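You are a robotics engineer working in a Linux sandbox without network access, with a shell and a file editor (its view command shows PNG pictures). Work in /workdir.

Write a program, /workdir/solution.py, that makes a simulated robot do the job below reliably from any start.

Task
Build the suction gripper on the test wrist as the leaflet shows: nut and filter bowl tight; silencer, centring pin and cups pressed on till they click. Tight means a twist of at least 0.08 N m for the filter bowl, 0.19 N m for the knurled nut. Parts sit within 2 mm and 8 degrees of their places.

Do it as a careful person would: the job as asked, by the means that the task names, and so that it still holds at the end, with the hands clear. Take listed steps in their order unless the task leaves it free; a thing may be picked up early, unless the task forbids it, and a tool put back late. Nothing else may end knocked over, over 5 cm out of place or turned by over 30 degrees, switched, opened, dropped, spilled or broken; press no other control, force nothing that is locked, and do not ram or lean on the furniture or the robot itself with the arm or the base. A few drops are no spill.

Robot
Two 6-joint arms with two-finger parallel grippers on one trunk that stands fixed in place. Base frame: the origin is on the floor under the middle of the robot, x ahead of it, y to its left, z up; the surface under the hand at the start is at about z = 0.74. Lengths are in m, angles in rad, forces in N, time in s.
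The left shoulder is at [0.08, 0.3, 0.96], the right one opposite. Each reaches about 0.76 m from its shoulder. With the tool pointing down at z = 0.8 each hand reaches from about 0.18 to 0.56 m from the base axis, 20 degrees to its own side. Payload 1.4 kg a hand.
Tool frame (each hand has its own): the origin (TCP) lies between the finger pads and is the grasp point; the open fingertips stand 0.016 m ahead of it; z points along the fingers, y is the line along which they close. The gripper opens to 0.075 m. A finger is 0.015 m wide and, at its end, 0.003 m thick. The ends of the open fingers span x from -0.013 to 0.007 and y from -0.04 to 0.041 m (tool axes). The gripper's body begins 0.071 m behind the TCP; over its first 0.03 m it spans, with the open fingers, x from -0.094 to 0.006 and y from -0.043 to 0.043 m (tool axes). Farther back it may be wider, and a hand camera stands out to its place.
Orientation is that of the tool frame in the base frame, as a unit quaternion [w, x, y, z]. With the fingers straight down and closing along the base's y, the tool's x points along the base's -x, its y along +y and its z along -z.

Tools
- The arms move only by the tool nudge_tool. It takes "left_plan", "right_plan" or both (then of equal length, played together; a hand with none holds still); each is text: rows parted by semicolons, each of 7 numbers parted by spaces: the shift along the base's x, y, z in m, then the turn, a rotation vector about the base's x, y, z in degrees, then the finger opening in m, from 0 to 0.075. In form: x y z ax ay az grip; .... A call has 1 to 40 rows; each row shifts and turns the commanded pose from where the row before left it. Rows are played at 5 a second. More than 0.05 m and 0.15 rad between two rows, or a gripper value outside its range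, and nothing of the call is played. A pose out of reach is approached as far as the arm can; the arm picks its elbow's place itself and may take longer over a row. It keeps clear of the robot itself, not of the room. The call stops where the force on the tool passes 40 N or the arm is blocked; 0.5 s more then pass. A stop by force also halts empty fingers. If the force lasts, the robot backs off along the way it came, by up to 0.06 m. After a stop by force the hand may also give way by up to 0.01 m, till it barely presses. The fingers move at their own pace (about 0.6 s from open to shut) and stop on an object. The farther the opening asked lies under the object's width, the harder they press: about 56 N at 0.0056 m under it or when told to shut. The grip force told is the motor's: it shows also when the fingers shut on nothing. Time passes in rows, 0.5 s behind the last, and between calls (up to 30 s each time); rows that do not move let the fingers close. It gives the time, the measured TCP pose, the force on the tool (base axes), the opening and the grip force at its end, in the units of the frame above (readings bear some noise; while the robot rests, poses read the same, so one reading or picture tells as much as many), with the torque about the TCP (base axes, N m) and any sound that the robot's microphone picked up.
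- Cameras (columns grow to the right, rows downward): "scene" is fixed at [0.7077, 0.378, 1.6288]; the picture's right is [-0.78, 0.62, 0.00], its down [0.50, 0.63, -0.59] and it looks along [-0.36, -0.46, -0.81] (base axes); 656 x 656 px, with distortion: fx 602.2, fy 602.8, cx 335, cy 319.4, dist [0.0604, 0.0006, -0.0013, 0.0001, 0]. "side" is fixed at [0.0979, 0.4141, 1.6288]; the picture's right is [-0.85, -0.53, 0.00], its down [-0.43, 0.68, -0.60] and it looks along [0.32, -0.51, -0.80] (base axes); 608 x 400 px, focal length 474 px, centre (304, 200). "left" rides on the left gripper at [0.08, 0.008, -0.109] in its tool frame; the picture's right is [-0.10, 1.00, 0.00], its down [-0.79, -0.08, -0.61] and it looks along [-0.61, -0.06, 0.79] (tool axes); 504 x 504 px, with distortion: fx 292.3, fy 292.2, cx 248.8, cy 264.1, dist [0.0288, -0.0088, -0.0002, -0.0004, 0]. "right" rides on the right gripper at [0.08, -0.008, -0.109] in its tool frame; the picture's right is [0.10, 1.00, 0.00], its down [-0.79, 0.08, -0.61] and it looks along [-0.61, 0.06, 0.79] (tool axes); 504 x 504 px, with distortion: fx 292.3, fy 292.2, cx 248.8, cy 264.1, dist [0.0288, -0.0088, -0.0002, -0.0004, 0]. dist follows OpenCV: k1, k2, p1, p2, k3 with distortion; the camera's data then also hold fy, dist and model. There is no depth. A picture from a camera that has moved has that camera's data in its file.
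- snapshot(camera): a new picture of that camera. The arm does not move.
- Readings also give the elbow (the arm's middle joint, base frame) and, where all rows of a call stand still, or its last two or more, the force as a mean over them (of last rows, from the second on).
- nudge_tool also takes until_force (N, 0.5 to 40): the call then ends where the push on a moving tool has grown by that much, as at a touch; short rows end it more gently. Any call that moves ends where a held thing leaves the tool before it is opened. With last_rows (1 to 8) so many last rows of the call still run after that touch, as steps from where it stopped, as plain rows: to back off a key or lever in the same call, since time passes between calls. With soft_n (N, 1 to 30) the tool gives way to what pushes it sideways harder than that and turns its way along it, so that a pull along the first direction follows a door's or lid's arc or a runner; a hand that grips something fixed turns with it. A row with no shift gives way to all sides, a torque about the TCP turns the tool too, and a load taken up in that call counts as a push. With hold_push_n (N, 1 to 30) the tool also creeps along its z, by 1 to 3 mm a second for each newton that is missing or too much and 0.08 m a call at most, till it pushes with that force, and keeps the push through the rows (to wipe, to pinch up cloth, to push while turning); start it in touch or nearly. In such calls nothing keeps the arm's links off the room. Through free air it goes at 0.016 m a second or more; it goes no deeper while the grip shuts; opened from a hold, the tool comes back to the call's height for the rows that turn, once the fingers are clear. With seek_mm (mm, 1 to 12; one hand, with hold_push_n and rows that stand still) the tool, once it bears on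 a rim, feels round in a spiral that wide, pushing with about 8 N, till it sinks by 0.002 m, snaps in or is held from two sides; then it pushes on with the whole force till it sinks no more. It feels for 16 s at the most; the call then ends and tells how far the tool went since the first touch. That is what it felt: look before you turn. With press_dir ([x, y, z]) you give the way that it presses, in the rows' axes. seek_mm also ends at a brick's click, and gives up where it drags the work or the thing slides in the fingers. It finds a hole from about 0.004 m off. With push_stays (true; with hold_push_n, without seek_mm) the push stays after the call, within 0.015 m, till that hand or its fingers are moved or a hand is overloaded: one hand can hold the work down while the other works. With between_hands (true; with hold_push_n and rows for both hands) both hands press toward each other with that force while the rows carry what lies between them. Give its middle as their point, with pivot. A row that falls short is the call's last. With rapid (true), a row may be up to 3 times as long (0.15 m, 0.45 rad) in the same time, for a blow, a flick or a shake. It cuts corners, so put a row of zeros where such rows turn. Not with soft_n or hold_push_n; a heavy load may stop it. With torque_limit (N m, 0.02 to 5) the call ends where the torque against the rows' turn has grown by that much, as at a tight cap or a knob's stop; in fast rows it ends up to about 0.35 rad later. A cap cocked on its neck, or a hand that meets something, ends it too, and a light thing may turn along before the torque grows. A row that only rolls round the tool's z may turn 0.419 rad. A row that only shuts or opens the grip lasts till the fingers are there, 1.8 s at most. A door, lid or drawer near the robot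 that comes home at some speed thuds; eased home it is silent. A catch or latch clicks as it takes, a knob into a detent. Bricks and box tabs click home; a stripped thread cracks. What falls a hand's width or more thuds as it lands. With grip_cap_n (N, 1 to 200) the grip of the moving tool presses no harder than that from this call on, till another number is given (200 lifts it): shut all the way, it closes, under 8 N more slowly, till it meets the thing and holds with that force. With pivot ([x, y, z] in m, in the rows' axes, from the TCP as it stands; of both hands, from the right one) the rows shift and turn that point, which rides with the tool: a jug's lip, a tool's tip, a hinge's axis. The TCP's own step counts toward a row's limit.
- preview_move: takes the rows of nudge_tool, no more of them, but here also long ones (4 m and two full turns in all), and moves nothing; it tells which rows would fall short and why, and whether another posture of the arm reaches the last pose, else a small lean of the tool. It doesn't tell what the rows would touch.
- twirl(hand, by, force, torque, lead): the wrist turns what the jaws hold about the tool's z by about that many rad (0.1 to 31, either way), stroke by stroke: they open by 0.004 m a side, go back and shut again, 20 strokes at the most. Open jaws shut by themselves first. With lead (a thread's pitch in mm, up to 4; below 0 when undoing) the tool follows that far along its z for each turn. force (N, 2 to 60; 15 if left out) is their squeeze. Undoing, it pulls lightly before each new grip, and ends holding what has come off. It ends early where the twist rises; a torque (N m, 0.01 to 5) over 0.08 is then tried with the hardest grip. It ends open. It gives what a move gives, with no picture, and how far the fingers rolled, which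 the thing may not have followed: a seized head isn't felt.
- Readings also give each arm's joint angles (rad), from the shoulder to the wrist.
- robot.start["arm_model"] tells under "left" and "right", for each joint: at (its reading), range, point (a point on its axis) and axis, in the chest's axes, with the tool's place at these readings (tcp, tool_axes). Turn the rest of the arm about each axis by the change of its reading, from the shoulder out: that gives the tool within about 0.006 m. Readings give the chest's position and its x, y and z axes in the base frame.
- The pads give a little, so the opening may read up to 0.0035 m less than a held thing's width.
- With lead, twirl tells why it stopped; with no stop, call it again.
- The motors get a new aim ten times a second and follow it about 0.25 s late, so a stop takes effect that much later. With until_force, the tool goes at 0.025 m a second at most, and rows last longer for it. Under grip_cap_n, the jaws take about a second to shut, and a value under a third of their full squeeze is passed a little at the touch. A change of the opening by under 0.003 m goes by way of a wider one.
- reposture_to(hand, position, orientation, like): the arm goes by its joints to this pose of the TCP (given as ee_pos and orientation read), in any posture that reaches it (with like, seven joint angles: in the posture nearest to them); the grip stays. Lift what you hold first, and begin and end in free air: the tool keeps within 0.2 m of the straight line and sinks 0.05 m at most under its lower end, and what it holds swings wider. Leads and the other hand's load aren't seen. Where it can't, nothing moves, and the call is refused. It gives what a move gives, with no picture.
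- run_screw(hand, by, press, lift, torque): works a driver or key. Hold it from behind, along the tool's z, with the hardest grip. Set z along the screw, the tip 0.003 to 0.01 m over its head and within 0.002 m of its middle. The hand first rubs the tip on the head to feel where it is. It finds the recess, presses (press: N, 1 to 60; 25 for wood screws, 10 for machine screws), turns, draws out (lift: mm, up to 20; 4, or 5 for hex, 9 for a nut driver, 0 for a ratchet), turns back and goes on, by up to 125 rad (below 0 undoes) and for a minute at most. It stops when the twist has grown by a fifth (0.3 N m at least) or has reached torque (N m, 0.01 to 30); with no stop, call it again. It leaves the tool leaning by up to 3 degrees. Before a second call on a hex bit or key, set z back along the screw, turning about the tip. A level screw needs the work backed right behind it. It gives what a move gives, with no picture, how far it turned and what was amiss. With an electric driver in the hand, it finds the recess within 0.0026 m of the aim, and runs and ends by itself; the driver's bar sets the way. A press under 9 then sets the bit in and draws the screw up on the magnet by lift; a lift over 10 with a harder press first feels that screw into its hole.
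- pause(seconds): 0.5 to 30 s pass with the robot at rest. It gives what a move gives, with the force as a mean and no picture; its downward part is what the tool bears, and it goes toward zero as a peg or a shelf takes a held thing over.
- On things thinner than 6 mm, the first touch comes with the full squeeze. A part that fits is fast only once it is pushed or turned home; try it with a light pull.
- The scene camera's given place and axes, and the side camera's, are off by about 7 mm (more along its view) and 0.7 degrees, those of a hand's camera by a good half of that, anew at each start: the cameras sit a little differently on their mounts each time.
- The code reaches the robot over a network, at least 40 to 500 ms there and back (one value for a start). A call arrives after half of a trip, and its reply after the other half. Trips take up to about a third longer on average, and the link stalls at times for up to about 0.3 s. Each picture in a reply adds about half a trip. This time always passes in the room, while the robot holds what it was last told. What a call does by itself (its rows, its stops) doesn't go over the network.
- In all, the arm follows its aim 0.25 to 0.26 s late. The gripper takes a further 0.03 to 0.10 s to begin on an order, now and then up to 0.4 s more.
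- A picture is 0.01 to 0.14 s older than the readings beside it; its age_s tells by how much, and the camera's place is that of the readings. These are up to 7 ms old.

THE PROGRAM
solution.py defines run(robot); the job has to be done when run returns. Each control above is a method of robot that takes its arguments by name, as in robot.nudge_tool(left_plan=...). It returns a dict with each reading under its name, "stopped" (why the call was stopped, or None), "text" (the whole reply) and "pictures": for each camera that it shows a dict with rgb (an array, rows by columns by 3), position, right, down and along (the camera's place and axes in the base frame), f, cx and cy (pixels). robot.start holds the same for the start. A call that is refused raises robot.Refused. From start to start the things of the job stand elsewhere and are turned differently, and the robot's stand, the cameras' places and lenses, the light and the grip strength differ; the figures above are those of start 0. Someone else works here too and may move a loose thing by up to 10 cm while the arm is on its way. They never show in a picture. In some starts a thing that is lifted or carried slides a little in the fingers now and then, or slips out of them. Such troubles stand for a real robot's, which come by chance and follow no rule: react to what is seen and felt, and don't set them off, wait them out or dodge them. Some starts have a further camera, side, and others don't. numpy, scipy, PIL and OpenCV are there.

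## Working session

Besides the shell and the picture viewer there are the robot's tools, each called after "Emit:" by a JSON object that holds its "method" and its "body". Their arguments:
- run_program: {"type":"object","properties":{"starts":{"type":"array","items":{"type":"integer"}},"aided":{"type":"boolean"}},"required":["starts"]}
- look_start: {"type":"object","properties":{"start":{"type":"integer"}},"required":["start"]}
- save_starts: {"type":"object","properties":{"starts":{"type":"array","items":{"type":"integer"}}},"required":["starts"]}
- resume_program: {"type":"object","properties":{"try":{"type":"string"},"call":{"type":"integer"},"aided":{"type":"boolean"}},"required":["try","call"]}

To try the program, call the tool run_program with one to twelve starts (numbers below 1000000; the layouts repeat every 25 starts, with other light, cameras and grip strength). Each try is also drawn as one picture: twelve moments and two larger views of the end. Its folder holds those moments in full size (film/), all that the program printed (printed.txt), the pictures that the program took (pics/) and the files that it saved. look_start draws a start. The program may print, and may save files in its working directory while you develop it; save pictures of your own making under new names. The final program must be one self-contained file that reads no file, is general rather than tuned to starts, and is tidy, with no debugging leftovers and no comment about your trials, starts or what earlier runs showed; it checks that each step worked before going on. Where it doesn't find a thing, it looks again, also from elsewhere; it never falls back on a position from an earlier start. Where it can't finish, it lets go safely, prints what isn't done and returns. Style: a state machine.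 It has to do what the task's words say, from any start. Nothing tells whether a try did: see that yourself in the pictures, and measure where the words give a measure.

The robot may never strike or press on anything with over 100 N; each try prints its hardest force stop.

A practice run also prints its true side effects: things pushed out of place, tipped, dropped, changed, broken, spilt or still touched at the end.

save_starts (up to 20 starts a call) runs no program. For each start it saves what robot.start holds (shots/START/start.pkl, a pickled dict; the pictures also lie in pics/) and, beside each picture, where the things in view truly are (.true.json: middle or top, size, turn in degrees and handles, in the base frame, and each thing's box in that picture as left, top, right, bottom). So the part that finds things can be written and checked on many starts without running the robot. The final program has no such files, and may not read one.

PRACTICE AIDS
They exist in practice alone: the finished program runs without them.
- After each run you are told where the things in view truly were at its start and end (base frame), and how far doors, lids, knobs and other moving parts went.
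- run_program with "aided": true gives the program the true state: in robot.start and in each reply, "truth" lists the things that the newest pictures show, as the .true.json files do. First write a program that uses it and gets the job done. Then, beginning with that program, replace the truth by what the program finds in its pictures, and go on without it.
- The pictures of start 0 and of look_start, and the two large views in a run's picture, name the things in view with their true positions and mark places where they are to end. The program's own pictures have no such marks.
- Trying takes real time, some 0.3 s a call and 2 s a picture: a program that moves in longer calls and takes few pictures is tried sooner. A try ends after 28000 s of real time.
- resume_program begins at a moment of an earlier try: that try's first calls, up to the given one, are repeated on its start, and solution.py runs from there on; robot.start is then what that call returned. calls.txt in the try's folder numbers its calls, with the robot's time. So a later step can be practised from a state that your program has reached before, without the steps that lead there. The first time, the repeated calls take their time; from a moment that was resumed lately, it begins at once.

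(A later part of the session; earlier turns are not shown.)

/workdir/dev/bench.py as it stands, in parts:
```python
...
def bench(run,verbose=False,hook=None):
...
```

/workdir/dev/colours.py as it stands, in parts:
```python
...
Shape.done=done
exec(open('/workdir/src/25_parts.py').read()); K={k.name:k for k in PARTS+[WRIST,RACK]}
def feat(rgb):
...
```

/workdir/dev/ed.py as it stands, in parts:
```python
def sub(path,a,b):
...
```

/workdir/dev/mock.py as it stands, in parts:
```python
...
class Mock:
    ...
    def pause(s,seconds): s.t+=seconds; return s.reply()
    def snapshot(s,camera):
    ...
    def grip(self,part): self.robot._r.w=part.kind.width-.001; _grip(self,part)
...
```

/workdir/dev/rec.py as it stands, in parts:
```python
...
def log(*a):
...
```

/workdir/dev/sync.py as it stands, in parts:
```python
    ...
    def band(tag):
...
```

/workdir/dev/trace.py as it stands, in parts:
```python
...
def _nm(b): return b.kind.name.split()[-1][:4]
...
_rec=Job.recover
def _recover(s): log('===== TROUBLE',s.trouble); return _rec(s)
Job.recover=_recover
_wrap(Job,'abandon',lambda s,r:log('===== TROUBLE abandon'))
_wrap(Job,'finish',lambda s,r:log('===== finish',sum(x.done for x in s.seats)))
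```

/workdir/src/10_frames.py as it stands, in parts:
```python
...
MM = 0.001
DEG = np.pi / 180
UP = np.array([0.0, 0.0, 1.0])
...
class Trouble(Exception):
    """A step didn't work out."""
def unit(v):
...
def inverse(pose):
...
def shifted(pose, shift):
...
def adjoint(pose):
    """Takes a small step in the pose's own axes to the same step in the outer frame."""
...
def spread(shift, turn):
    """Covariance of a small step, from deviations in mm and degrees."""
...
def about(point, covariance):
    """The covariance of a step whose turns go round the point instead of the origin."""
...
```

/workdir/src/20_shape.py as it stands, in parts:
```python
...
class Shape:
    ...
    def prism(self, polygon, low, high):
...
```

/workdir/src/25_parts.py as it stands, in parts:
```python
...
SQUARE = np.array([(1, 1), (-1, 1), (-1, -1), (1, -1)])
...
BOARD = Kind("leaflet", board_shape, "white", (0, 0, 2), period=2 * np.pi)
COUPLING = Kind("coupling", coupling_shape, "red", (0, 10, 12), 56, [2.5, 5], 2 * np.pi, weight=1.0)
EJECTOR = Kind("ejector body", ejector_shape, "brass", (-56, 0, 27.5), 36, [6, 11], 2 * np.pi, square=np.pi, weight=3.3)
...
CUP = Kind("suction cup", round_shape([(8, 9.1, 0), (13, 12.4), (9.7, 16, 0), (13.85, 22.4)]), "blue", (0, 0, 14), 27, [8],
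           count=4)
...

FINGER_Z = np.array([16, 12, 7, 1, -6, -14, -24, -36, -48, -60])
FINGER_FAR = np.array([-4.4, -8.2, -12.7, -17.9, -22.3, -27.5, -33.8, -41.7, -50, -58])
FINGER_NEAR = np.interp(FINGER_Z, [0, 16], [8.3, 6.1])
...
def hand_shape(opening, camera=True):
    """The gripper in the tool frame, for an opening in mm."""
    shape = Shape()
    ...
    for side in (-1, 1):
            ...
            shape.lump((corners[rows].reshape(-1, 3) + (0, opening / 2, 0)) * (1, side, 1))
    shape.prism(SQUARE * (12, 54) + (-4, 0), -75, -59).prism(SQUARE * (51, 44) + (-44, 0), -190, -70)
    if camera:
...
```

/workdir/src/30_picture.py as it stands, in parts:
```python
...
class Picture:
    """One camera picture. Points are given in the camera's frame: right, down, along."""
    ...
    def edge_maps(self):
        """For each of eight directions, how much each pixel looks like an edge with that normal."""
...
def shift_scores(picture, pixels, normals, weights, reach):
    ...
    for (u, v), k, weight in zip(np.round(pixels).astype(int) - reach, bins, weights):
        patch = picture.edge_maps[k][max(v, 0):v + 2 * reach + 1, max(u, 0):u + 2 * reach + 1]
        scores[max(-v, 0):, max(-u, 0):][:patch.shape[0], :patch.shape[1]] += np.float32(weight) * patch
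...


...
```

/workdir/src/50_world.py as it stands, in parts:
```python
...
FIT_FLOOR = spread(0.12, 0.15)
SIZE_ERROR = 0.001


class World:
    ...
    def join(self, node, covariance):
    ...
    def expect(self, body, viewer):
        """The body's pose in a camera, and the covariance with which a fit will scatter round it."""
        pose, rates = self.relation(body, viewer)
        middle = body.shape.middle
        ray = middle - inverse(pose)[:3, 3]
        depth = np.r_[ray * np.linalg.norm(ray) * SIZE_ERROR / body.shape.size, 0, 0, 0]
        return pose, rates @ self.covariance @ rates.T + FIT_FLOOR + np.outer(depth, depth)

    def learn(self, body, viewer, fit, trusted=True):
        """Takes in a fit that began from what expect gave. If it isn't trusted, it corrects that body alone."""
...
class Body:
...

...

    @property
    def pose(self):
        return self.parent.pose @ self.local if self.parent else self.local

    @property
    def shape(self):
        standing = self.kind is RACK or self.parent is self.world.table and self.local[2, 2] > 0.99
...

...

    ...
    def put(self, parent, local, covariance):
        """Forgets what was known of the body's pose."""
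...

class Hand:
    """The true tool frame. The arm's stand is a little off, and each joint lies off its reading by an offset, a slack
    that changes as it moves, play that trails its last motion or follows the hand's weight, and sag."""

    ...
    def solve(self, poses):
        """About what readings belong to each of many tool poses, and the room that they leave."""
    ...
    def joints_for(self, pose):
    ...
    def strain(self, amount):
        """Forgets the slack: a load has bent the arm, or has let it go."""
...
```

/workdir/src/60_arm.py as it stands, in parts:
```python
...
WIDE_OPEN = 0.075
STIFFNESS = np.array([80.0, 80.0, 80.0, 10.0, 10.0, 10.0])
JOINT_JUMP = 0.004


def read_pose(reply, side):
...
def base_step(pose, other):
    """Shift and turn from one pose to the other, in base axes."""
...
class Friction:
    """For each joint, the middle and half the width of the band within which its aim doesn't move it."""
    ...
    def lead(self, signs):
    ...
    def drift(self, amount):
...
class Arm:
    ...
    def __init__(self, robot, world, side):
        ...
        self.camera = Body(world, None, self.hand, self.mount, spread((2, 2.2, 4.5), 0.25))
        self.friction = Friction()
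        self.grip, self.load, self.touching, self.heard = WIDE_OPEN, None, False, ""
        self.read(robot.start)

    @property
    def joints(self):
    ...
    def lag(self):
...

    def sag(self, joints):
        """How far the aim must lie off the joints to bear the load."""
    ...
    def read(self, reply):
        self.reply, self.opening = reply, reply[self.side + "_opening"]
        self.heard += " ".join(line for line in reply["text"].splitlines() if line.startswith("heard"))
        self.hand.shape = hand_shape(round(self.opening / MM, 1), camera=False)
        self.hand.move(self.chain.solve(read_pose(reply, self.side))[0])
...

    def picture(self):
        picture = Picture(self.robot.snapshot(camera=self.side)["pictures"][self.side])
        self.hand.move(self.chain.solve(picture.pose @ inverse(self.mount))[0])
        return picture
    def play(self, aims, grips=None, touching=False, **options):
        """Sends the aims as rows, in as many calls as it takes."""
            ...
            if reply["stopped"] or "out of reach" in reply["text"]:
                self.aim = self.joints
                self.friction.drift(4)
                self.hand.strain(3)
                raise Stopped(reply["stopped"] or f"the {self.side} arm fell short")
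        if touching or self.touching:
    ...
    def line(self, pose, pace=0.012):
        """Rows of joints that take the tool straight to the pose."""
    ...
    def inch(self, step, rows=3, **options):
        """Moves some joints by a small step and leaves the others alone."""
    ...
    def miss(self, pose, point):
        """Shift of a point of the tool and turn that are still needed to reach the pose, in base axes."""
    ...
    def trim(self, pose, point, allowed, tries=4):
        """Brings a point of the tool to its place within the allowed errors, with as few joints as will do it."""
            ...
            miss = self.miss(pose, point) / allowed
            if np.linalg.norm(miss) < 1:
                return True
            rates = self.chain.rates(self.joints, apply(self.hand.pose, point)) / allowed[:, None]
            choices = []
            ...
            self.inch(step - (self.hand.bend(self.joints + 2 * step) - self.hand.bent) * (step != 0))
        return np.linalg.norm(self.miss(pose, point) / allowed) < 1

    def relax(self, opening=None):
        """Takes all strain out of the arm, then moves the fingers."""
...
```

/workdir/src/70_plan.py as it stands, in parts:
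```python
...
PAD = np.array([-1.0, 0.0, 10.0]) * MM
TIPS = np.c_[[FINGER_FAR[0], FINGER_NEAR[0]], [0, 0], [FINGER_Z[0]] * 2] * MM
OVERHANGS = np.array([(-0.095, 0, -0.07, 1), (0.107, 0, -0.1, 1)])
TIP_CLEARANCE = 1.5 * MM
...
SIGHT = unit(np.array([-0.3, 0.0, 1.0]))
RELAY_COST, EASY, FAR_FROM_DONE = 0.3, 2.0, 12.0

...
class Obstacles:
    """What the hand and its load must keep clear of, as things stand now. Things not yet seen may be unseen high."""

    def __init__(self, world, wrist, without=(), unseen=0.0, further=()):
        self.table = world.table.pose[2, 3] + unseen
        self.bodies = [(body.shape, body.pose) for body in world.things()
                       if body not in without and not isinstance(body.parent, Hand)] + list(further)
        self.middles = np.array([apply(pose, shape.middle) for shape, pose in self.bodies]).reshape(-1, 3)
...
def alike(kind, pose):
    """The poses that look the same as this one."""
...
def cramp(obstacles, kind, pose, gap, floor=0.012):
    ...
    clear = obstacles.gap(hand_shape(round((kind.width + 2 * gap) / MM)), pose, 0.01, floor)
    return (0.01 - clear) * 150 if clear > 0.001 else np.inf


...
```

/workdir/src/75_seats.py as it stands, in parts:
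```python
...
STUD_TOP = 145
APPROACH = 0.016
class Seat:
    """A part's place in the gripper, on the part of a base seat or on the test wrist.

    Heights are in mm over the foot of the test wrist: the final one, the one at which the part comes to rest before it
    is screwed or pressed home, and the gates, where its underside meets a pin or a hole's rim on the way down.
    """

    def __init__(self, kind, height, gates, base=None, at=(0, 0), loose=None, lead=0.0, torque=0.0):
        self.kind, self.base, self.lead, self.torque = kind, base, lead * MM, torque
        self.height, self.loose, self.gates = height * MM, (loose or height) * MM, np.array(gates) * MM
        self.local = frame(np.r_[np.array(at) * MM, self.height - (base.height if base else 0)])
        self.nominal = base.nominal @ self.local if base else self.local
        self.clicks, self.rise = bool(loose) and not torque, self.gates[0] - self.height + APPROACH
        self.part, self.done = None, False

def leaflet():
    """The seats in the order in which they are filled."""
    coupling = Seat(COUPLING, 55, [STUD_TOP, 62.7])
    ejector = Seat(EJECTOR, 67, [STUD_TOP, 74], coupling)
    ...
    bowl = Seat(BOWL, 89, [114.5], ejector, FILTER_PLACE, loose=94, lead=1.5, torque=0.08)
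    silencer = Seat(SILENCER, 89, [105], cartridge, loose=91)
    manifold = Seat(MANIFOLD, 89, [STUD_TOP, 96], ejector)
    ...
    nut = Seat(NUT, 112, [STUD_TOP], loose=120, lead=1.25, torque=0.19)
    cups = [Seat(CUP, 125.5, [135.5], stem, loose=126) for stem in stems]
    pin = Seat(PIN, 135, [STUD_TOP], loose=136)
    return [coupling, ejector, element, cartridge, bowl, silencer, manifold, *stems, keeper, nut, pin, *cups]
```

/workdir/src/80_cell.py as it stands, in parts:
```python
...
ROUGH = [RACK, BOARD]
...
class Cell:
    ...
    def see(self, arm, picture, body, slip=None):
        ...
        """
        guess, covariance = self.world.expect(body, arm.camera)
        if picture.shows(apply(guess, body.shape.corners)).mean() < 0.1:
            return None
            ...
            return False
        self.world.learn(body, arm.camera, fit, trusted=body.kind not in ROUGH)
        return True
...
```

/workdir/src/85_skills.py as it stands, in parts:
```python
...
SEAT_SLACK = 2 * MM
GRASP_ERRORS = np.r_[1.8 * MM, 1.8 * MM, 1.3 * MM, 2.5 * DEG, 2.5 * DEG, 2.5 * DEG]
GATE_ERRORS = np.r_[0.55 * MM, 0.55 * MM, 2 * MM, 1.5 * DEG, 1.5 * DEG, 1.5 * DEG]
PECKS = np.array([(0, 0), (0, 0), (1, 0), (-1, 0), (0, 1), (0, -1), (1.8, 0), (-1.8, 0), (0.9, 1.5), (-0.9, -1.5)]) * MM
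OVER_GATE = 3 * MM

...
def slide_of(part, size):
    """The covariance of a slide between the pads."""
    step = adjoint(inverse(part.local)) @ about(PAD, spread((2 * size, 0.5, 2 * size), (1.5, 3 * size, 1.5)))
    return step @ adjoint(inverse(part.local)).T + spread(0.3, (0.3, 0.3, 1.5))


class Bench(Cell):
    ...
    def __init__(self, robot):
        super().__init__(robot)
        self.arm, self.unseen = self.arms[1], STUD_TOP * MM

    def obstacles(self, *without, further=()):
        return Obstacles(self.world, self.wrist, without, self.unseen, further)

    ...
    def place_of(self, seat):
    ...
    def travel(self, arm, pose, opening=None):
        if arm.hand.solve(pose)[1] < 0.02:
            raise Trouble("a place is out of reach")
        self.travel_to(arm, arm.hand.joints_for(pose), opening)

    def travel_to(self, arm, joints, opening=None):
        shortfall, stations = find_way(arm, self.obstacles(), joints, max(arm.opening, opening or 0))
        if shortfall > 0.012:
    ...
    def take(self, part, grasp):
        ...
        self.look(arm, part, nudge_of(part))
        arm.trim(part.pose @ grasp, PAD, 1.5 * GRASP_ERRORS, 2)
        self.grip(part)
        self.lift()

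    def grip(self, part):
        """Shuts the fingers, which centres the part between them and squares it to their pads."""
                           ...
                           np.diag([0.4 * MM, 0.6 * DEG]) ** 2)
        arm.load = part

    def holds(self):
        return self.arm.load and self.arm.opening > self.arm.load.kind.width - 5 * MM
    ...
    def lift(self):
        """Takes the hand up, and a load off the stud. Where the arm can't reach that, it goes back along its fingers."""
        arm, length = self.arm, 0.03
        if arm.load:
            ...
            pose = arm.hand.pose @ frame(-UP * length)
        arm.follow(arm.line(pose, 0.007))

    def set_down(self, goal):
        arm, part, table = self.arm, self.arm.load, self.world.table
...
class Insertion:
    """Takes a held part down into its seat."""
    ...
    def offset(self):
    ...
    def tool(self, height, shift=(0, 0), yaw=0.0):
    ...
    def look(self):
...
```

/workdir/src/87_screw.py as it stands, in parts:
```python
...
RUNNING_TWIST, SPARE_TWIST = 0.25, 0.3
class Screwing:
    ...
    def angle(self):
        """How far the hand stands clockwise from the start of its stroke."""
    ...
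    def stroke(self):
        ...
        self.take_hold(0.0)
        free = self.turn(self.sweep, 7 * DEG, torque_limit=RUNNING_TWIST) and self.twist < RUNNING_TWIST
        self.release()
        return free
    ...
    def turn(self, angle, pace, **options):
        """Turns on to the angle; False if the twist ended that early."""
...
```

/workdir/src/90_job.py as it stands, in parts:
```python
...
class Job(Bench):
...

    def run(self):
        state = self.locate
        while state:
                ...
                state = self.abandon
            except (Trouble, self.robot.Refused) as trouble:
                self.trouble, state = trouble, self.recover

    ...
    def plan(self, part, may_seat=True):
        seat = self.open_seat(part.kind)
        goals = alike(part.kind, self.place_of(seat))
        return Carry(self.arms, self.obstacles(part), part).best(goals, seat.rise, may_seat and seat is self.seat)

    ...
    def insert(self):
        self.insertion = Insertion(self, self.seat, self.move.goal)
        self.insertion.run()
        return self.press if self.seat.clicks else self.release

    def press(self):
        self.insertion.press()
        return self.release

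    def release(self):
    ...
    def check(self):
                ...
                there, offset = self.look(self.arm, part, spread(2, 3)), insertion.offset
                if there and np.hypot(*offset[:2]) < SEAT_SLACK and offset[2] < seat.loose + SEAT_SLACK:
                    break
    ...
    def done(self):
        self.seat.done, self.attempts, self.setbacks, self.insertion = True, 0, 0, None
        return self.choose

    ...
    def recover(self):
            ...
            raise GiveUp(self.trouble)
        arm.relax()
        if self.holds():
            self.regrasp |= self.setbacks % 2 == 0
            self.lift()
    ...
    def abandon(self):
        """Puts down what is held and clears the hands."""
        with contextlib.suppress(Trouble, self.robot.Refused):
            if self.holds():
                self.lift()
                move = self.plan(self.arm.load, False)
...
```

```bash
cd /workdir
python - <<'E'
exec(open('dev/ed.py').read())
# hand model
sub('src/25_parts.py','-36, -48, -60])','-36, -48, -61.5])')
sub('src/25_parts.py','-41.7, -50, -58])','-41.7, -64, -92])')
sub('src/25_parts.py','shape.prism(SQUARE * (12, 54) + (-4, 0), -75, -59).prism(SQUARE * (51, 44) + (-44, 0), -190, -70)','shape.prism(SQUARE * (51, 46) + (-44, 0), -190, FINGER_Z[-1])')
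sub('src/25_parts.py','56, [2.5, 5], 2','56, [4.5, 2.5, 6.5], 2')
sub('src/70_plan.py','(-0.095, 0, -0.07, 1)','(-0.095, 0, -0.06, 1)')
# picture guard
sub('src/30_picture.py','patch = picture.edge_maps[k][max(v, 0):v + 2 * reach + 1, max(u, 0):u + 2 * reach + 1]',
 'patch = picture.edge_maps[k][max(v, 0):max(v + len(scores), 0), max(u, 0):max(u + len(scores), 0)]')
# resync
sub('src/60_arm.py','''        self.read(robot.start)
''','''        self.read(robot.start)
        self.reset_aim()
''')
sub('src/60_arm.py','''        self.heard += " ".join(line for line in reply["text"].splitlines() if line.startswith("heard"))
''','''        self.listen(reply)
''')
sub('src/60_arm.py','''    def picture(self):
        picture = Picture(self.robot.snapshot(camera=self.side)["pictures"][self.side])
''','''    def listen(self, reply):
        heard = [line for line in reply.get("text", "").splitlines() if line.startswith("heard")]
        self.clicked |= any("snap" in line or "click" in line for line in heard)
        return reply

    def reset_aim(self):
        """Makes the place where the arm rests its aim again; after a stop, the aim isn't known."""
        reply = self.read(self.robot.pause(seconds=0.5))
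        self.aim = self.joints
        with contextlib.suppress(self.robot.Refused):
            self.read(self.robot.reposture_to(hand=self.side, position=reply[self.side + "_ee_pos"],
                                              orientation=reply[self.side + "_orientation"],
                                              like=reply[self.side + "_joint angles"]))

    def picture(self):
        picture = Picture(self.listen(self.robot.snapshot(camera=self.side))["pictures"][self.side])
''')
sub('src/60_arm.py','self.touching, self.heard = WIDE_OPEN, None, False, ""','self.touching, self.clicked = WIDE_OPEN, None, False, False')
sub('src/60_arm.py','''                self.aim = self.joints
                self.friction.drift(4)
                self.hand.strain(3)
''','''                self.reset_aim()
                self.hand.strain(3)
                self.touching = True
''')
sub('src/60_arm.py','''    def sag(self, joints):''','''    @property
    def blocked(self):
        """Whether more than friction holds a joint back."""
        return (np.abs(self.lag - self.friction.lead(0)) - self.friction.band[:, 1] > BLOCKED_LAG).any()

    def sag(self, joints):''')
sub('src/60_arm.py','JOINT_JUMP = 0.004\n','JOINT_JUMP = 0.004\nBLOCKED_LAG = np.array([18, 22, 22, 30, 30, 30]) * 0.001\n')
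sub('src/60_arm.py','''            if np.linalg.norm(miss) < 1:
                return True
''','''            if np.linalg.norm(miss) < 1 or self.blocked:
                break
''')
sub('src/60_arm.py','''        return np.linalg.norm(self.miss(pose, point) / allowed) < 1
''','')
# semblance
sub('src/50_world.py','''class Hand:
''','''class Semblance(Body):
    """Where a held part seems to be: its model's small faults shift it alike in every picture from that hand."""

    def __init__(self, world):
        super().__init__(world, None, None, np.eye(4), np.zeros((6, 6)))

    @property
    def shape(self):
        return self.parent.shape

    def follow(self, part, camera):
        shape = part.shape
        depth = depth_error(shape, inverse(camera.pose) @ part.pose, MODEL_ERROR)
        swing = np.r_[0, 0, 0, part.local[1, :3]] * MODEL_SWING / shape.size
        self.put(part, np.eye(4), np.outer(depth, depth) + about(shape.middle, np.outer(swing, swing)))


class Hand:
''')
sub('src/50_world.py','''        middle = body.shape.middle
        ray = middle - inverse(pose)[:3, 3]
        depth = np.r_[ray * np.linalg.norm(ray) * SIZE_ERROR / body.shape.size, 0, 0, 0]
''','''        depth = depth_error(body.shape, pose, SIZE_ERROR)
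''')
sub('src/50_world.py','''SIZE_ERROR = 0.001

''','''SIZE_ERROR, MODEL_ERROR, MODEL_SWING = 0.001, 0.003, 0.6 * MM


def depth_error(shape, pose, angle):
    """The step along the line of sight that makes a shape at this pose in a camera look smaller by an angle."""
    ray = shape.middle - inverse(pose)[:3, 3]
    return np.r_[ray * np.linalg.norm(ray) * angle / shape.size, 0, 0, 0]

''')
sub('src/60_arm.py','        self.friction = Friction()\n','        self.semblance, self.friction = Semblance(world), Friction()\n')
sub('src/80_cell.py','''        guess, covariance = self.world.expect(body, arm.camera)
        if picture.shows''','''        seen = arm.semblance if body is arm.load else body
        guess, covariance = self.world.expect(seen, arm.camera)
        if picture.shows''')
sub('src/80_cell.py','self.world.learn(body, arm.camera, fit, trusted=body.kind not in ROUGH)','self.world.learn(seen, arm.camera, fit, trusted=body.kind not in ROUGH)')
sub('src/85_skills.py','''        arm.load = part

''','''        arm.semblance.follow(part, arm.camera)
        arm.load, arm.clicked = part, False

''')
sub('src/85_skills.py','''    """The covariance of a slide between the pads."""
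    step = adjoint(inverse(part.local)) @ about(PAD, spread((2 * size, 0.5, 2 * size), (1.5, 3 * size, 1.5)))
    return step @ adjoint(inverse(part.local)).T + spread(0.3, (0.3, 0.3, 1.5))
''','''    """The covariance of a slide between the pads, which is mostly up or down."""
    upward, into_part = np.r_[part.pose[2, :3], 0, 0, 0] * 2 * size * MM, adjoint(inverse(part.local))
    step = about(PAD, spread((0.6 * size, 0.4, 0.6 * size), (1, 3 * size, 1)))
    return into_part @ step @ into_part.T + np.outer(upward, upward) + spread(0.2, (0.3, 0.3, 1.5))
''')
E
grep -n "heard" src/* dev/trace.py dev/mock.py; cat dev/mock.py | head -60
```

```text
src/60_arm.py:91:        heard = [line for line in reply.get("text", "").splitlines() if line.startswith("heard")]
src/60_arm.py:92:        self.clicked |= any("snap" in line or "click" in line for line in heard)
src/85_skills.py:194:        self.arm.heard = ""
src/85_skills.py:271:        while "snap" not in self.arm.heard and "click" not in self.arm.heard:
dev/trace.py:43:_wrap(Screwing,'turn',lambda s,r,*a,**k:log('*',_nm(s.part),_sys._getframe(2).f_code.co_name,r,'left %.1f angle %d/%d twist %.2f'%(s.left/MM,s.angle/DEG,s.sweep/DEG,s.twist),s.arm.heard))
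dev/trace.py:44:_wrap(Insertion,'look',lambda s,r:log('*',_nm(s.part),_sys._getframe(2).f_code.co_name,r,mmdeg(s.offset).round(1),s.arm.reply[s.arm.side+'_force'],s.arm.heard))
"""Kinematic stand-in for smoke tests: no contacts, pictures are flat."""
import pickle,sys,os,glob,json,numpy as np
sys.path.insert(0,'/workdir')
import solution as S
from scipy.spatial.transform import Rotation
def truth(s):
    T={}
    for f in glob.glob(f'/workdir/shots/{s}/pics/*.true.json'):
        for t in json.load(open(f))['things']: T[(t['name'],tuple(t['centre']))]=t
    return list(T.values())
class Mock:
    class Refused(Exception): pass
    def __init__(s,n):
        s.start=pickle.load(open(f'/workdir/shots/{n}/start.pkl','rb')); s.start['truth']=truth(n); s.t=0; s.w=0
        H=('left','right'); s.C={h:S.Chain(s.start,h) for h in H}; s.cmd={h:S.read_pose(s.start,h) for h in H}
        s.q={h:s.C[h].solve(s.cmd[h])[0] for h in H}; s.g={h:.075 for h in H}
        s.m={h:S.inverse(s.cmd[h])@S.Picture(s.start['pictures'][h]).pose for h in H}
    def reply(s):
        r=dict(stopped=None,text='',time=round(s.t,1))
        for h in s.C:
            T=s.C[h].pose(s.q[h]); x,y,z,w=Rotation.from_matrix(T[:3,:3]).as_quat()
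            r.update({h+'_ee_pos':T[:3,3].round(4).tolist(),h+'_orientation':[w,x,y,z],h+'_force':[0,0,0],h+'_mean force':[0,0,0],h+'_wrist_torque':[0,0,0],h+'_opening':s.g[h],h+'_finger_force':0})
        return r
    def nudge_tool(s,left_plan=None,right_plan=None,rapid=False,**k):
        for h,p in (('left',left_plan),('right',right_plan)):
            if not p: continue
            R=np.array([[float(v) for v in r.split()] for r in p.split(';')]); assert 1<=len(R)<=40; k3=3 if rapid else 1
            for r in R:
                assert np.linalg.norm(r[:3])<=.05*k3 and np.radians(np.linalg.norm(r[3:6]))<=.15*k3 and 0<=r[6]<=.075,r
                s.cmd[h]=S.frame(s.cmd[h][:3,3]+r[:3],S.rotation(np.radians(r[3:6]))@s.cmd[h][:3,:3]); a,room=s.C[h].solve(s.cmd[h])
                if room<-0.1: print('out of reach',room)
                s.q[h]=np.clip(s.q[h],a-S.Friction().lead(1),a-S.Friction().lead(-1)); s.g[h]=r[6] or s.w; s.t+=.2
        s.t+=.7; return s.reply()
    def pause(s,seconds): s.t+=seconds; return s.reply()
    def snapshot(s,camera):
        d=dict(s.start['pictures'][camera]); 
        if camera in s.C:
            T=s.C[camera].pose(s.q[camera])@s.m[camera]; d.update(position=T[:3,3],right=T[:3,0],down=T[:3,1],along=T[:3,2],rgb=d['rgb']*0+120)
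        return dict(pictures={camera:d})
    def __getattr__(s,n): return lambda **k:s.reply()
if __name__=='__main__':
    exec(open('/workdir/dev/aid.py').read().replace('def mmdeg','def _x').replace('def overlay','def _y'),S.__dict__)
    def see(self,arm,pic,body,slip=None):
        body.fit=type('F',(),dict(support=.6,count=100,surprise=1))(); return True
    S.Cell.see=see
    def fx(self,arm):
        if not self.wrist:
            S.aided_world(self,S.layout(self.robot)[1]); self.place(S.BOARD,S.frame((.68,self.wrist.pose[1,3],0),yaw=-np.pi/2),1)
            for k in S.PARTS:
                for i in range(k.count-len(self.bodies(k))): self.place(k,S.frame((.3,self.wrist.pose[1,3]-.25-.06*i,0)),1)
    S.Cell.discover_fixtures=fx
    _grip=S.Bench.grip
    def grip(self,part): self.robot._r.w=part.kind.width-.001; _grip(self,part)
    S.Bench.grip=grip
    S.Insertion.press=lambda s:None; S.SEAT_SLACK=1
    S.Screwing.stroke=(lambda f:lambda s:f(s) and s.left>0)(S.Screwing.stroke); S.Screwing.tighten=(lambda f:lambda s:f(s) or True)(S.Screwing.tighten)
    os.makedirs('/tmp/mock',exist_ok=True); os.chdir('/tmp/mock')
    for n in sys.argv[1:]: S.run(Mock(int(n)))
```

```bash
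cd /workdir && python - <<'E'
exec(open('dev/ed.py').read())
# seats
sub('src/75_seats.py','''    Heights are in mm over the foot of the test wrist: the final one, the one at which the part comes to rest before it
    is screwed or pressed home, and the gates, where its underside meets a pin or a hole's rim on the way down.
    """

    def __init__(self, kind, height, gates, base=None, at=(0, 0), loose=None, lead=0.0, torque=0.0):
        self.kind, self.base, self.lead, self.torque = kind, base, lead * MM, torque
        self.height, self.loose, self.gates = height * MM, (loose or height) * MM, np.array(gates) * MM
''','''    Heights are in mm over the foot of the test wrist: the final one, the gates, where the part's underside meets a pin
    or a hole's rim on the way down, and the one at which it is let go to drop or to be screwed the rest of the way.
    """

    def __init__(self, kind, height, gates, base=None, at=(0, 0), loose=None, lead=0.0, torque=0.0, clicks=False):
        self.kind, self.base, self.lead, self.torque, self.clicks = kind, base, lead * MM, torque, clicks
        self.height, self.loose, self.gates = height * MM, (loose or height) * MM, np.array(gates) * MM
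''')
sub('src/75_seats.py','''        self.clicks, self.rise = bool(loose) and not torque, self.gates[0] - self.height + APPROACH
''','''        self.rest, self.rise = self.loose if torque else self.height, self.gates[0] - self.loose + APPROACH
''')
sub('src/75_seats.py','[STUD_TOP, 62.7])','[STUD_TOP, 62.7], loose=56.5)')
sub('src/75_seats.py','cartridge, loose=91)','cartridge, clicks=True)')
sub('src/75_seats.py','stem, loose=126)','stem, clicks=True)')
sub('src/75_seats.py','Seat(CUP, 125.5,','Seat(CUP, 126,')
sub('src/75_seats.py','[STUD_TOP], loose=136)','[STUD_TOP], clicks=True)')
sub('src/90_job.py','''        goals = alike(part.kind, self.place_of(seat))
''','''        goals = alike(part.kind, shifted(self.place_of(seat), UP * (seat.loose - seat.height)))
''')
sub('src/90_job.py','''        self.insertion.run()
        return self.press if self.seat.clicks else self.release

    def press(self):
        self.insertion.press()
        return self.release
''','''        self.insertion.run()
        return self.release
''')
sub('src/90_job.py','offset[2] < seat.loose + SEAT_SLACK','offset[2] < seat.rest + SEAT_SLACK')
sub('src/90_job.py','''        self.seat.done, self.attempts, self.setbacks, self.insertion = True, 0, 0, None
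''','''        self.seat.done, self.attempts, self.setbacks, self.insertion, self.snags = True, 0, 0, None, []
''')
sub('src/90_job.py','''            except (Trouble, self.robot.Refused) as trouble:
''','''            except Exception as trouble:
''')
sub('src/90_job.py','''        arm.relax()
        if self.holds():
            self.regrasp''','''        if not isinstance(self.trouble, Lost):
            self.snags.append(arm.hand.pose)
        arm.relax()
        if self.holds() and arm.clicked and self.insertion and self.seat.clicks:
            return self.release
        if self.holds():
            self.regrasp''')
sub('src/90_job.py','''        with contextlib.suppress(Trouble, self.robot.Refused):
            if self.holds():
                self.lift()''','''        with contextlib.suppress(Exception):
            if self.holds():
                self.lift()''')
sub('src/90_job.py','''        with contextlib.suppress(Trouble, self.robot.Refused):
            if self.holds():
                pose''','''        with contextlib.suppress(Exception):
            if self.holds():
                pose''')
sub('src/90_job.py','''            with contextlib.suppress(Trouble, self.robot.Refused):
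                self.park''','''            with contextlib.suppress(Exception):
                self.park''')
# snags
sub('src/70_plan.py','''    """What the hand and its load must keep clear of, as things stand now. Things not yet seen may be unseen high."""

    def __init__(self, world, wrist, without=(), unseen=0.0, further=()):
        self.table = world.table.pose[2, 3] + unseen
''','''    """What the hand and its load must keep clear of, as things stand now. Things not yet seen may be unseen high.
    Snags are tool poses at which something has gone wrong."""

    def __init__(self, world, wrist, without=(), unseen=0.0, further=(), snags=()):
        self.table, self.snags = world.table.pose[2, 3] + unseen, snags
''')
sub('src/70_plan.py','''    return (0.01 - clear) * 150 if clear > 0.001 else np.inf
''','''    snags = sum(np.linalg.norm(base_step(snag, pose) / SNAG_REACH) < 1 for snag in obstacles.snags)
    return (0.01 - clear) * 150 + 1.5 * snags if clear > 0.001 else np.inf
''')
sub('src/70_plan.py','RELAY_COST, EASY','SNAG_REACH = np.r_[0.025, 0.025, 0.2, [14 * DEG] * 3]\nRELAY_COST, EASY')
sub('src/85_skills.py','self.arm, self.unseen = self.arms[1], STUD_TOP * MM','self.arm, self.unseen, self.snags = self.arms[1], STUD_TOP * MM, []')
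sub('src/85_skills.py','without, self.unseen, further)','without, self.unseen, further, self.snags)')
sub('src/85_skills.py','spread((0.6 * size, 0.4, 0.6 * size), (1, 3 * size, 1))','spread(np.array([0.6, 0.4, 0.6]) * size, np.array([1, 3, 1]) * size)')
sub('src/85_skills.py','''        arm.trim(part.pose @ grasp, PAD, 1.5 * GRASP_ERRORS, 2)
        self.grip(part)
''','''        arm.trim(part.pose @ grasp, PAD, 1.5 * GRASP_ERRORS, 2)
        if np.abs(arm.miss(part.pose @ grasp, PAD) / GRASP_ERRORS).max() > 2.5:
            raise Trouble(f"the hand doesn't get down to the {part.kind.name}")
        self.grip(part)
''')
sub('src/85_skills.py','''        """Takes the hand up, and a load off the stud. Where the arm can't reach that, it goes back along its fingers."""
''','''        """Takes the hand up, and a load off the stud. Where the arm can't reach that, the hand goes back along its
        fingers, or up by the shoulder alone."""
''')
sub('src/85_skills.py','''        arm.follow(arm.line(pose, 0.007))

''','''        if arm.hand.solve(pose)[1] < 0.02:
            arm.inch(SHOULDER * -2 * length, 6)
        else:
            arm.follow(arm.line(pose, 0.007))

''')
sub('src/60_arm.py','JOINT_JUMP = 0.004\n','JOINT_JUMP = 0.004\nSHOULDER = np.eye(6)[1]\n')
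s=open('src/85_skills.py').read()
i=s.index('    def run(self):\n        self.arm.heard')
s=s[:i]+'''    def past(self, gate):
        """Looks whether the part is through the gate; if not, it is wiggled first."""
        self.look()
        if self.offset[2] > gate - THROUGH_GATE:
            self.wiggle(5)
            self.look()
        if self.offset[2] > gate - THROUGH_GATE:
            self.arm.relax()
        return self.offset[2] < gate - THROUGH_GATE or self.seat.clicks and self.arm.clicked

    def run(self):
        self.bench.travel(self.arm, self.tool(self.seat.gates[0] + APPROACH))
        self.arm.clicked = False
        if self.look() is False:
            raise Trouble(f"the {self.part.kind.name} has shifted in the fingers")
        self.enter(self.seat.gates[0])
        for gate in self.seat.gates[1:]:
            self.pass_gate(gate)
        self.lower()
        self.press_home()

    def enter(self, gate):
        """Lines the part up in free air and lowers it by the shoulder alone, which keeps to a known arc."""
        arm = self.arm
        for peck in PECKS:
            arm.follow(arm.line(self.tool(gate + OVER_GATE + MM), 0.003))
            self.look()
            arc = arm.chain.rates(arm.joints, self.part.pose[:3, 3])[:3, 1]
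            outward = unit(arm.hand.pose[:2, 0] * -1)
            shift = peck @ np.array([outward, outward[::-1] * (-1, 1)]) + arc[:2] / arc[2] * (OVER_GATE + MM)
            arm.trim(self.tool(gate + OVER_GATE, shift), self.point, GATE_ERRORS)
            arm.inch(SHOULDER * (gate - 2 * THROUGH_GATE - self.offset[2]) / arc[2], 5, touching=True)
            if self.past(gate):
                return
            arm.follow(arm.line(self.tool(gate + 0.012), 0.005))
        raise Trouble(f"the {self.part.kind.name} doesn't go on")

    def wiggle(self, force, radius=0.025):
        """Bears down and circles with the wrist."""
        arm = self.arm
        rates = arm.chain.rates(arm.joints, self.part.pose[:3, 3])
        middle = arm.joints + arm.sag(arm.joints) + arm.friction.lead(SHOULDER) - force * rates[2] / STIFFNESS
        angles = np.arange(16) * np.pi / 4
        circle_ = np.zeros((16, 6))
        circle_[:, 3], circle_[:, 4] = radius * np.cos(angles), radius * np.sin(angles)
        arm.play([middle, *(middle + circle_), middle, middle], touching=True)

    def pass_gate(self, gate):
        """Goes on down a pin that already guides the part, to where its turn must match too."""
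        arm = self.arm
        for yaw in np.array([0, 0, 1.2, -1.2, 2.5, -2.5]) * DEG:
            arm.follow(arm.line(self.tool(gate + OVER_GATE, yaw=yaw), 0.005), touching=True)
            self.look()
            arm.follow(arm.line(self.tool(max(gate - 2 * THROUGH_GATE, self.seat.height - MM), yaw=yaw), 0.002), force=2)
            if self.past(gate):
                return
        raise Trouble(f"the {self.part.kind.name} doesn't go down")

    def lower(self):
        """Lowers the part till something carries it."""
        rest, before = self.seat.loose, np.inf
        while rest + 2 * MM < self.offset[2] < before - 4 * MM:
            before = self.offset[2]
            self.arm.follow(self.arm.line(self.tool(max(before - 10 * MM, rest - MM)), 0.003), force=1)
            self.look()

    def press_home(self):
        """Presses ever harder, till the part is down and, if it is to click, has clicked."""
        arm, seat = self.arm, self.seat
        for force in (3, 6, 10, 14, 18, 23, 28)[:None if seat.clicks else 3]:
            arm.follow([arm.hand.joints_for(self.tool(self.offset[2] - 2 * MM))] * 4, force=force)
            self.look()
            down = self.offset[2] < seat.loose + SEAT_SLACK
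            if arm.clicked if seat.clicks else down:
                return
            if not down and force <= 10:
                self.wiggle(force)
        if not down:
            raise Trouble(f"the {self.part.kind.name} doesn't go home")
'''
s=s.replace('OVER_GATE = 3 * MM','OVER_GATE, THROUGH_GATE = 3 * MM, 3.8 * MM')
open('src/85_skills.py','w').write(s)
sub('src/87_screw.py','''        free = self.turn(self.sweep, 7 * DEG, torque_limit=RUNNING_TWIST) and self.twist < RUNNING_TWIST
''','''        self.turn(self.angle + DEG, DEG)
        free = self.turn(self.sweep, 7 * DEG, torque_limit=RUNNING_TWIST) and self.twist < RUNNING_TWIST
''')
s=open('dev/trace.py').read().replace('s.arm.heard',"'CLICK' if s.arm.clicked else ''")
s=s.replace("def _recover(s): log('===== TROUBLE',s.trouble); return _rec(s)","""def _recover(s):
    log('===== TROUBLE',s.trouble)
    if not isinstance(s.trouble,Trouble):
        import traceback; traceback.print_exception(s.trouble,file=LOG); log('===== BUG',repr(s.trouble)); print('BUG',repr(s.trouble)[:80])
    return _rec(s)""")
s=s.replace("log('*',_nm(s.part),_sys._getframe(2).f_code.co_name,r,mmdeg","log('*',_nm(s.part),_sys._getframe(2).f_code.co_name if _sys._getframe(2).f_code.co_name!='past' else _sys._getframe(3).f_code.co_name+'?',r,mmdeg")
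open('dev/trace.py','w').write(s)
s=open('dev/mock.py').read().replace("S.Insertion.press=lambda s:None;","").replace("h+'_finger_force':0}","h+'_finger_force':0,h+'_joint angles':[0]*7}")
open('dev/mock.py','w').write(s)
E
cat dev/plan_all.py
```

```text
exec(open('/workdir/core.py').read()); exec(open('/workdir/dev/aid.py').read())
import json,glob,pickle
WP={9:(.441,-.351),14:(.493,-.053),18:(.493,.047),24:(.493,-.303)}
W={n:WP.get(n,(.493,y)) for n,y in WR.values()}
BD={2:(.175,.022,5.2),1:(.172,.018,-4.7),20:(.122,-.014,5.1),10:(.168,-.1,-.8),24:(.176,-.104,1),11:(.193,-.021,0),6:(.156,.038,-2.6),14:(.148,-.035,2.5),7:(.185,-.043,-1),18:(.178,-.049,4),9:(.159,-.092,-2.7),19:(.168,-.056,0)}
def truth(n):
    T={}
    for m in (n,n+25):
      for f in glob.glob(f'/workdir/shots/{m}/pics/*.true.json'):
        for t in json.load(open(f))['things']: T[t['name'],tuple(np.round(t['centre'],2))]=t
    return list(T.values())
def setup(n):
    start=pickle.load(open(f'/workdir/shots/{n}/start.pkl','rb')); cell=Job(type('R',(),dict(start=start))); w=cell.world
    cell.wrist=Body(w,WRIST,w.table,frame((*W[n],0),yaw=-np.pi/2),spread(1,1)); Body(w,RACK,cell.wrist,frame(RACK_PLACE),spread(1,1)); T=truth(n); aided_add(cell,T)
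    if n in BD: Body(w,BOARD,w.table,frame((W[n][0]+BD[n][0],W[n][1]+BD[n][1],0),yaw=(BD[n][2]-90)*DEG),spread(1,1))
    for t in T:
        if t['tilt']>20:
            R=rotation(UP*{1:57,7:74}[n]*DEG)@rotation((0,t['tilt']*DEG,0)); Body(w,STEM,w.table,frame(np.array(t['centre'])-UP*TABLE-R@(0,0,.022),R),spread(1,1))
    return cell
tilt=lambda m:'%s%d'%(m.arm.side[0],round(np.degrees(np.arctan2(-m.grasp[2,0],-m.grasp[2,2]))))
def one(n):
    c=setup(n); w=c.world; s='%2d'%n; t=time.time(); c.unseen=0
    for b in w.things(): b.sure=True
    c.survey()
    while True:
        seat=c.open_seat()
        if not seat: break
        part=None
        if c.loose(seat.kind):
            try: c.choose(); part=c.part; m=c.move
            except GiveUp as e: s+=' '+seat.kind.name.split()[-1][:3]+':NONE'; part=c.loose(seat.kind)[0]; m=None
            if m and (not m.home or m.cost>3): s+=' %s%s:%s!%.0f%s'%(part.kind.name.split()[-1][:3],'*'*(part.kind is not seat.kind),tilt(m),m.cost,'' if m.home else '>' if stands(m.goal) else '_')
            if m and not m.home: part.local=inverse(w.table.pose)@m.goal; c.early=[p for p in c.early if p is not part or not stands(p.pose)]; continue
        part=part or Body(w,seat.kind,w.table,frame(),spread(1,1))
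        part.put(c.carrier_of(seat),seat.local,spread(1,1)); part.seat=seat; seat.part=part; c.seat=seat; c.done()
    return s+' %ds'%(time.time()-t)
if __name__=='__main__':
    import multiprocessing as mp
    for s in mp.Pool(2).imap(one,[int(a) for a in sys.argv[1:]] or range(25)): print(s,flush=True)
```

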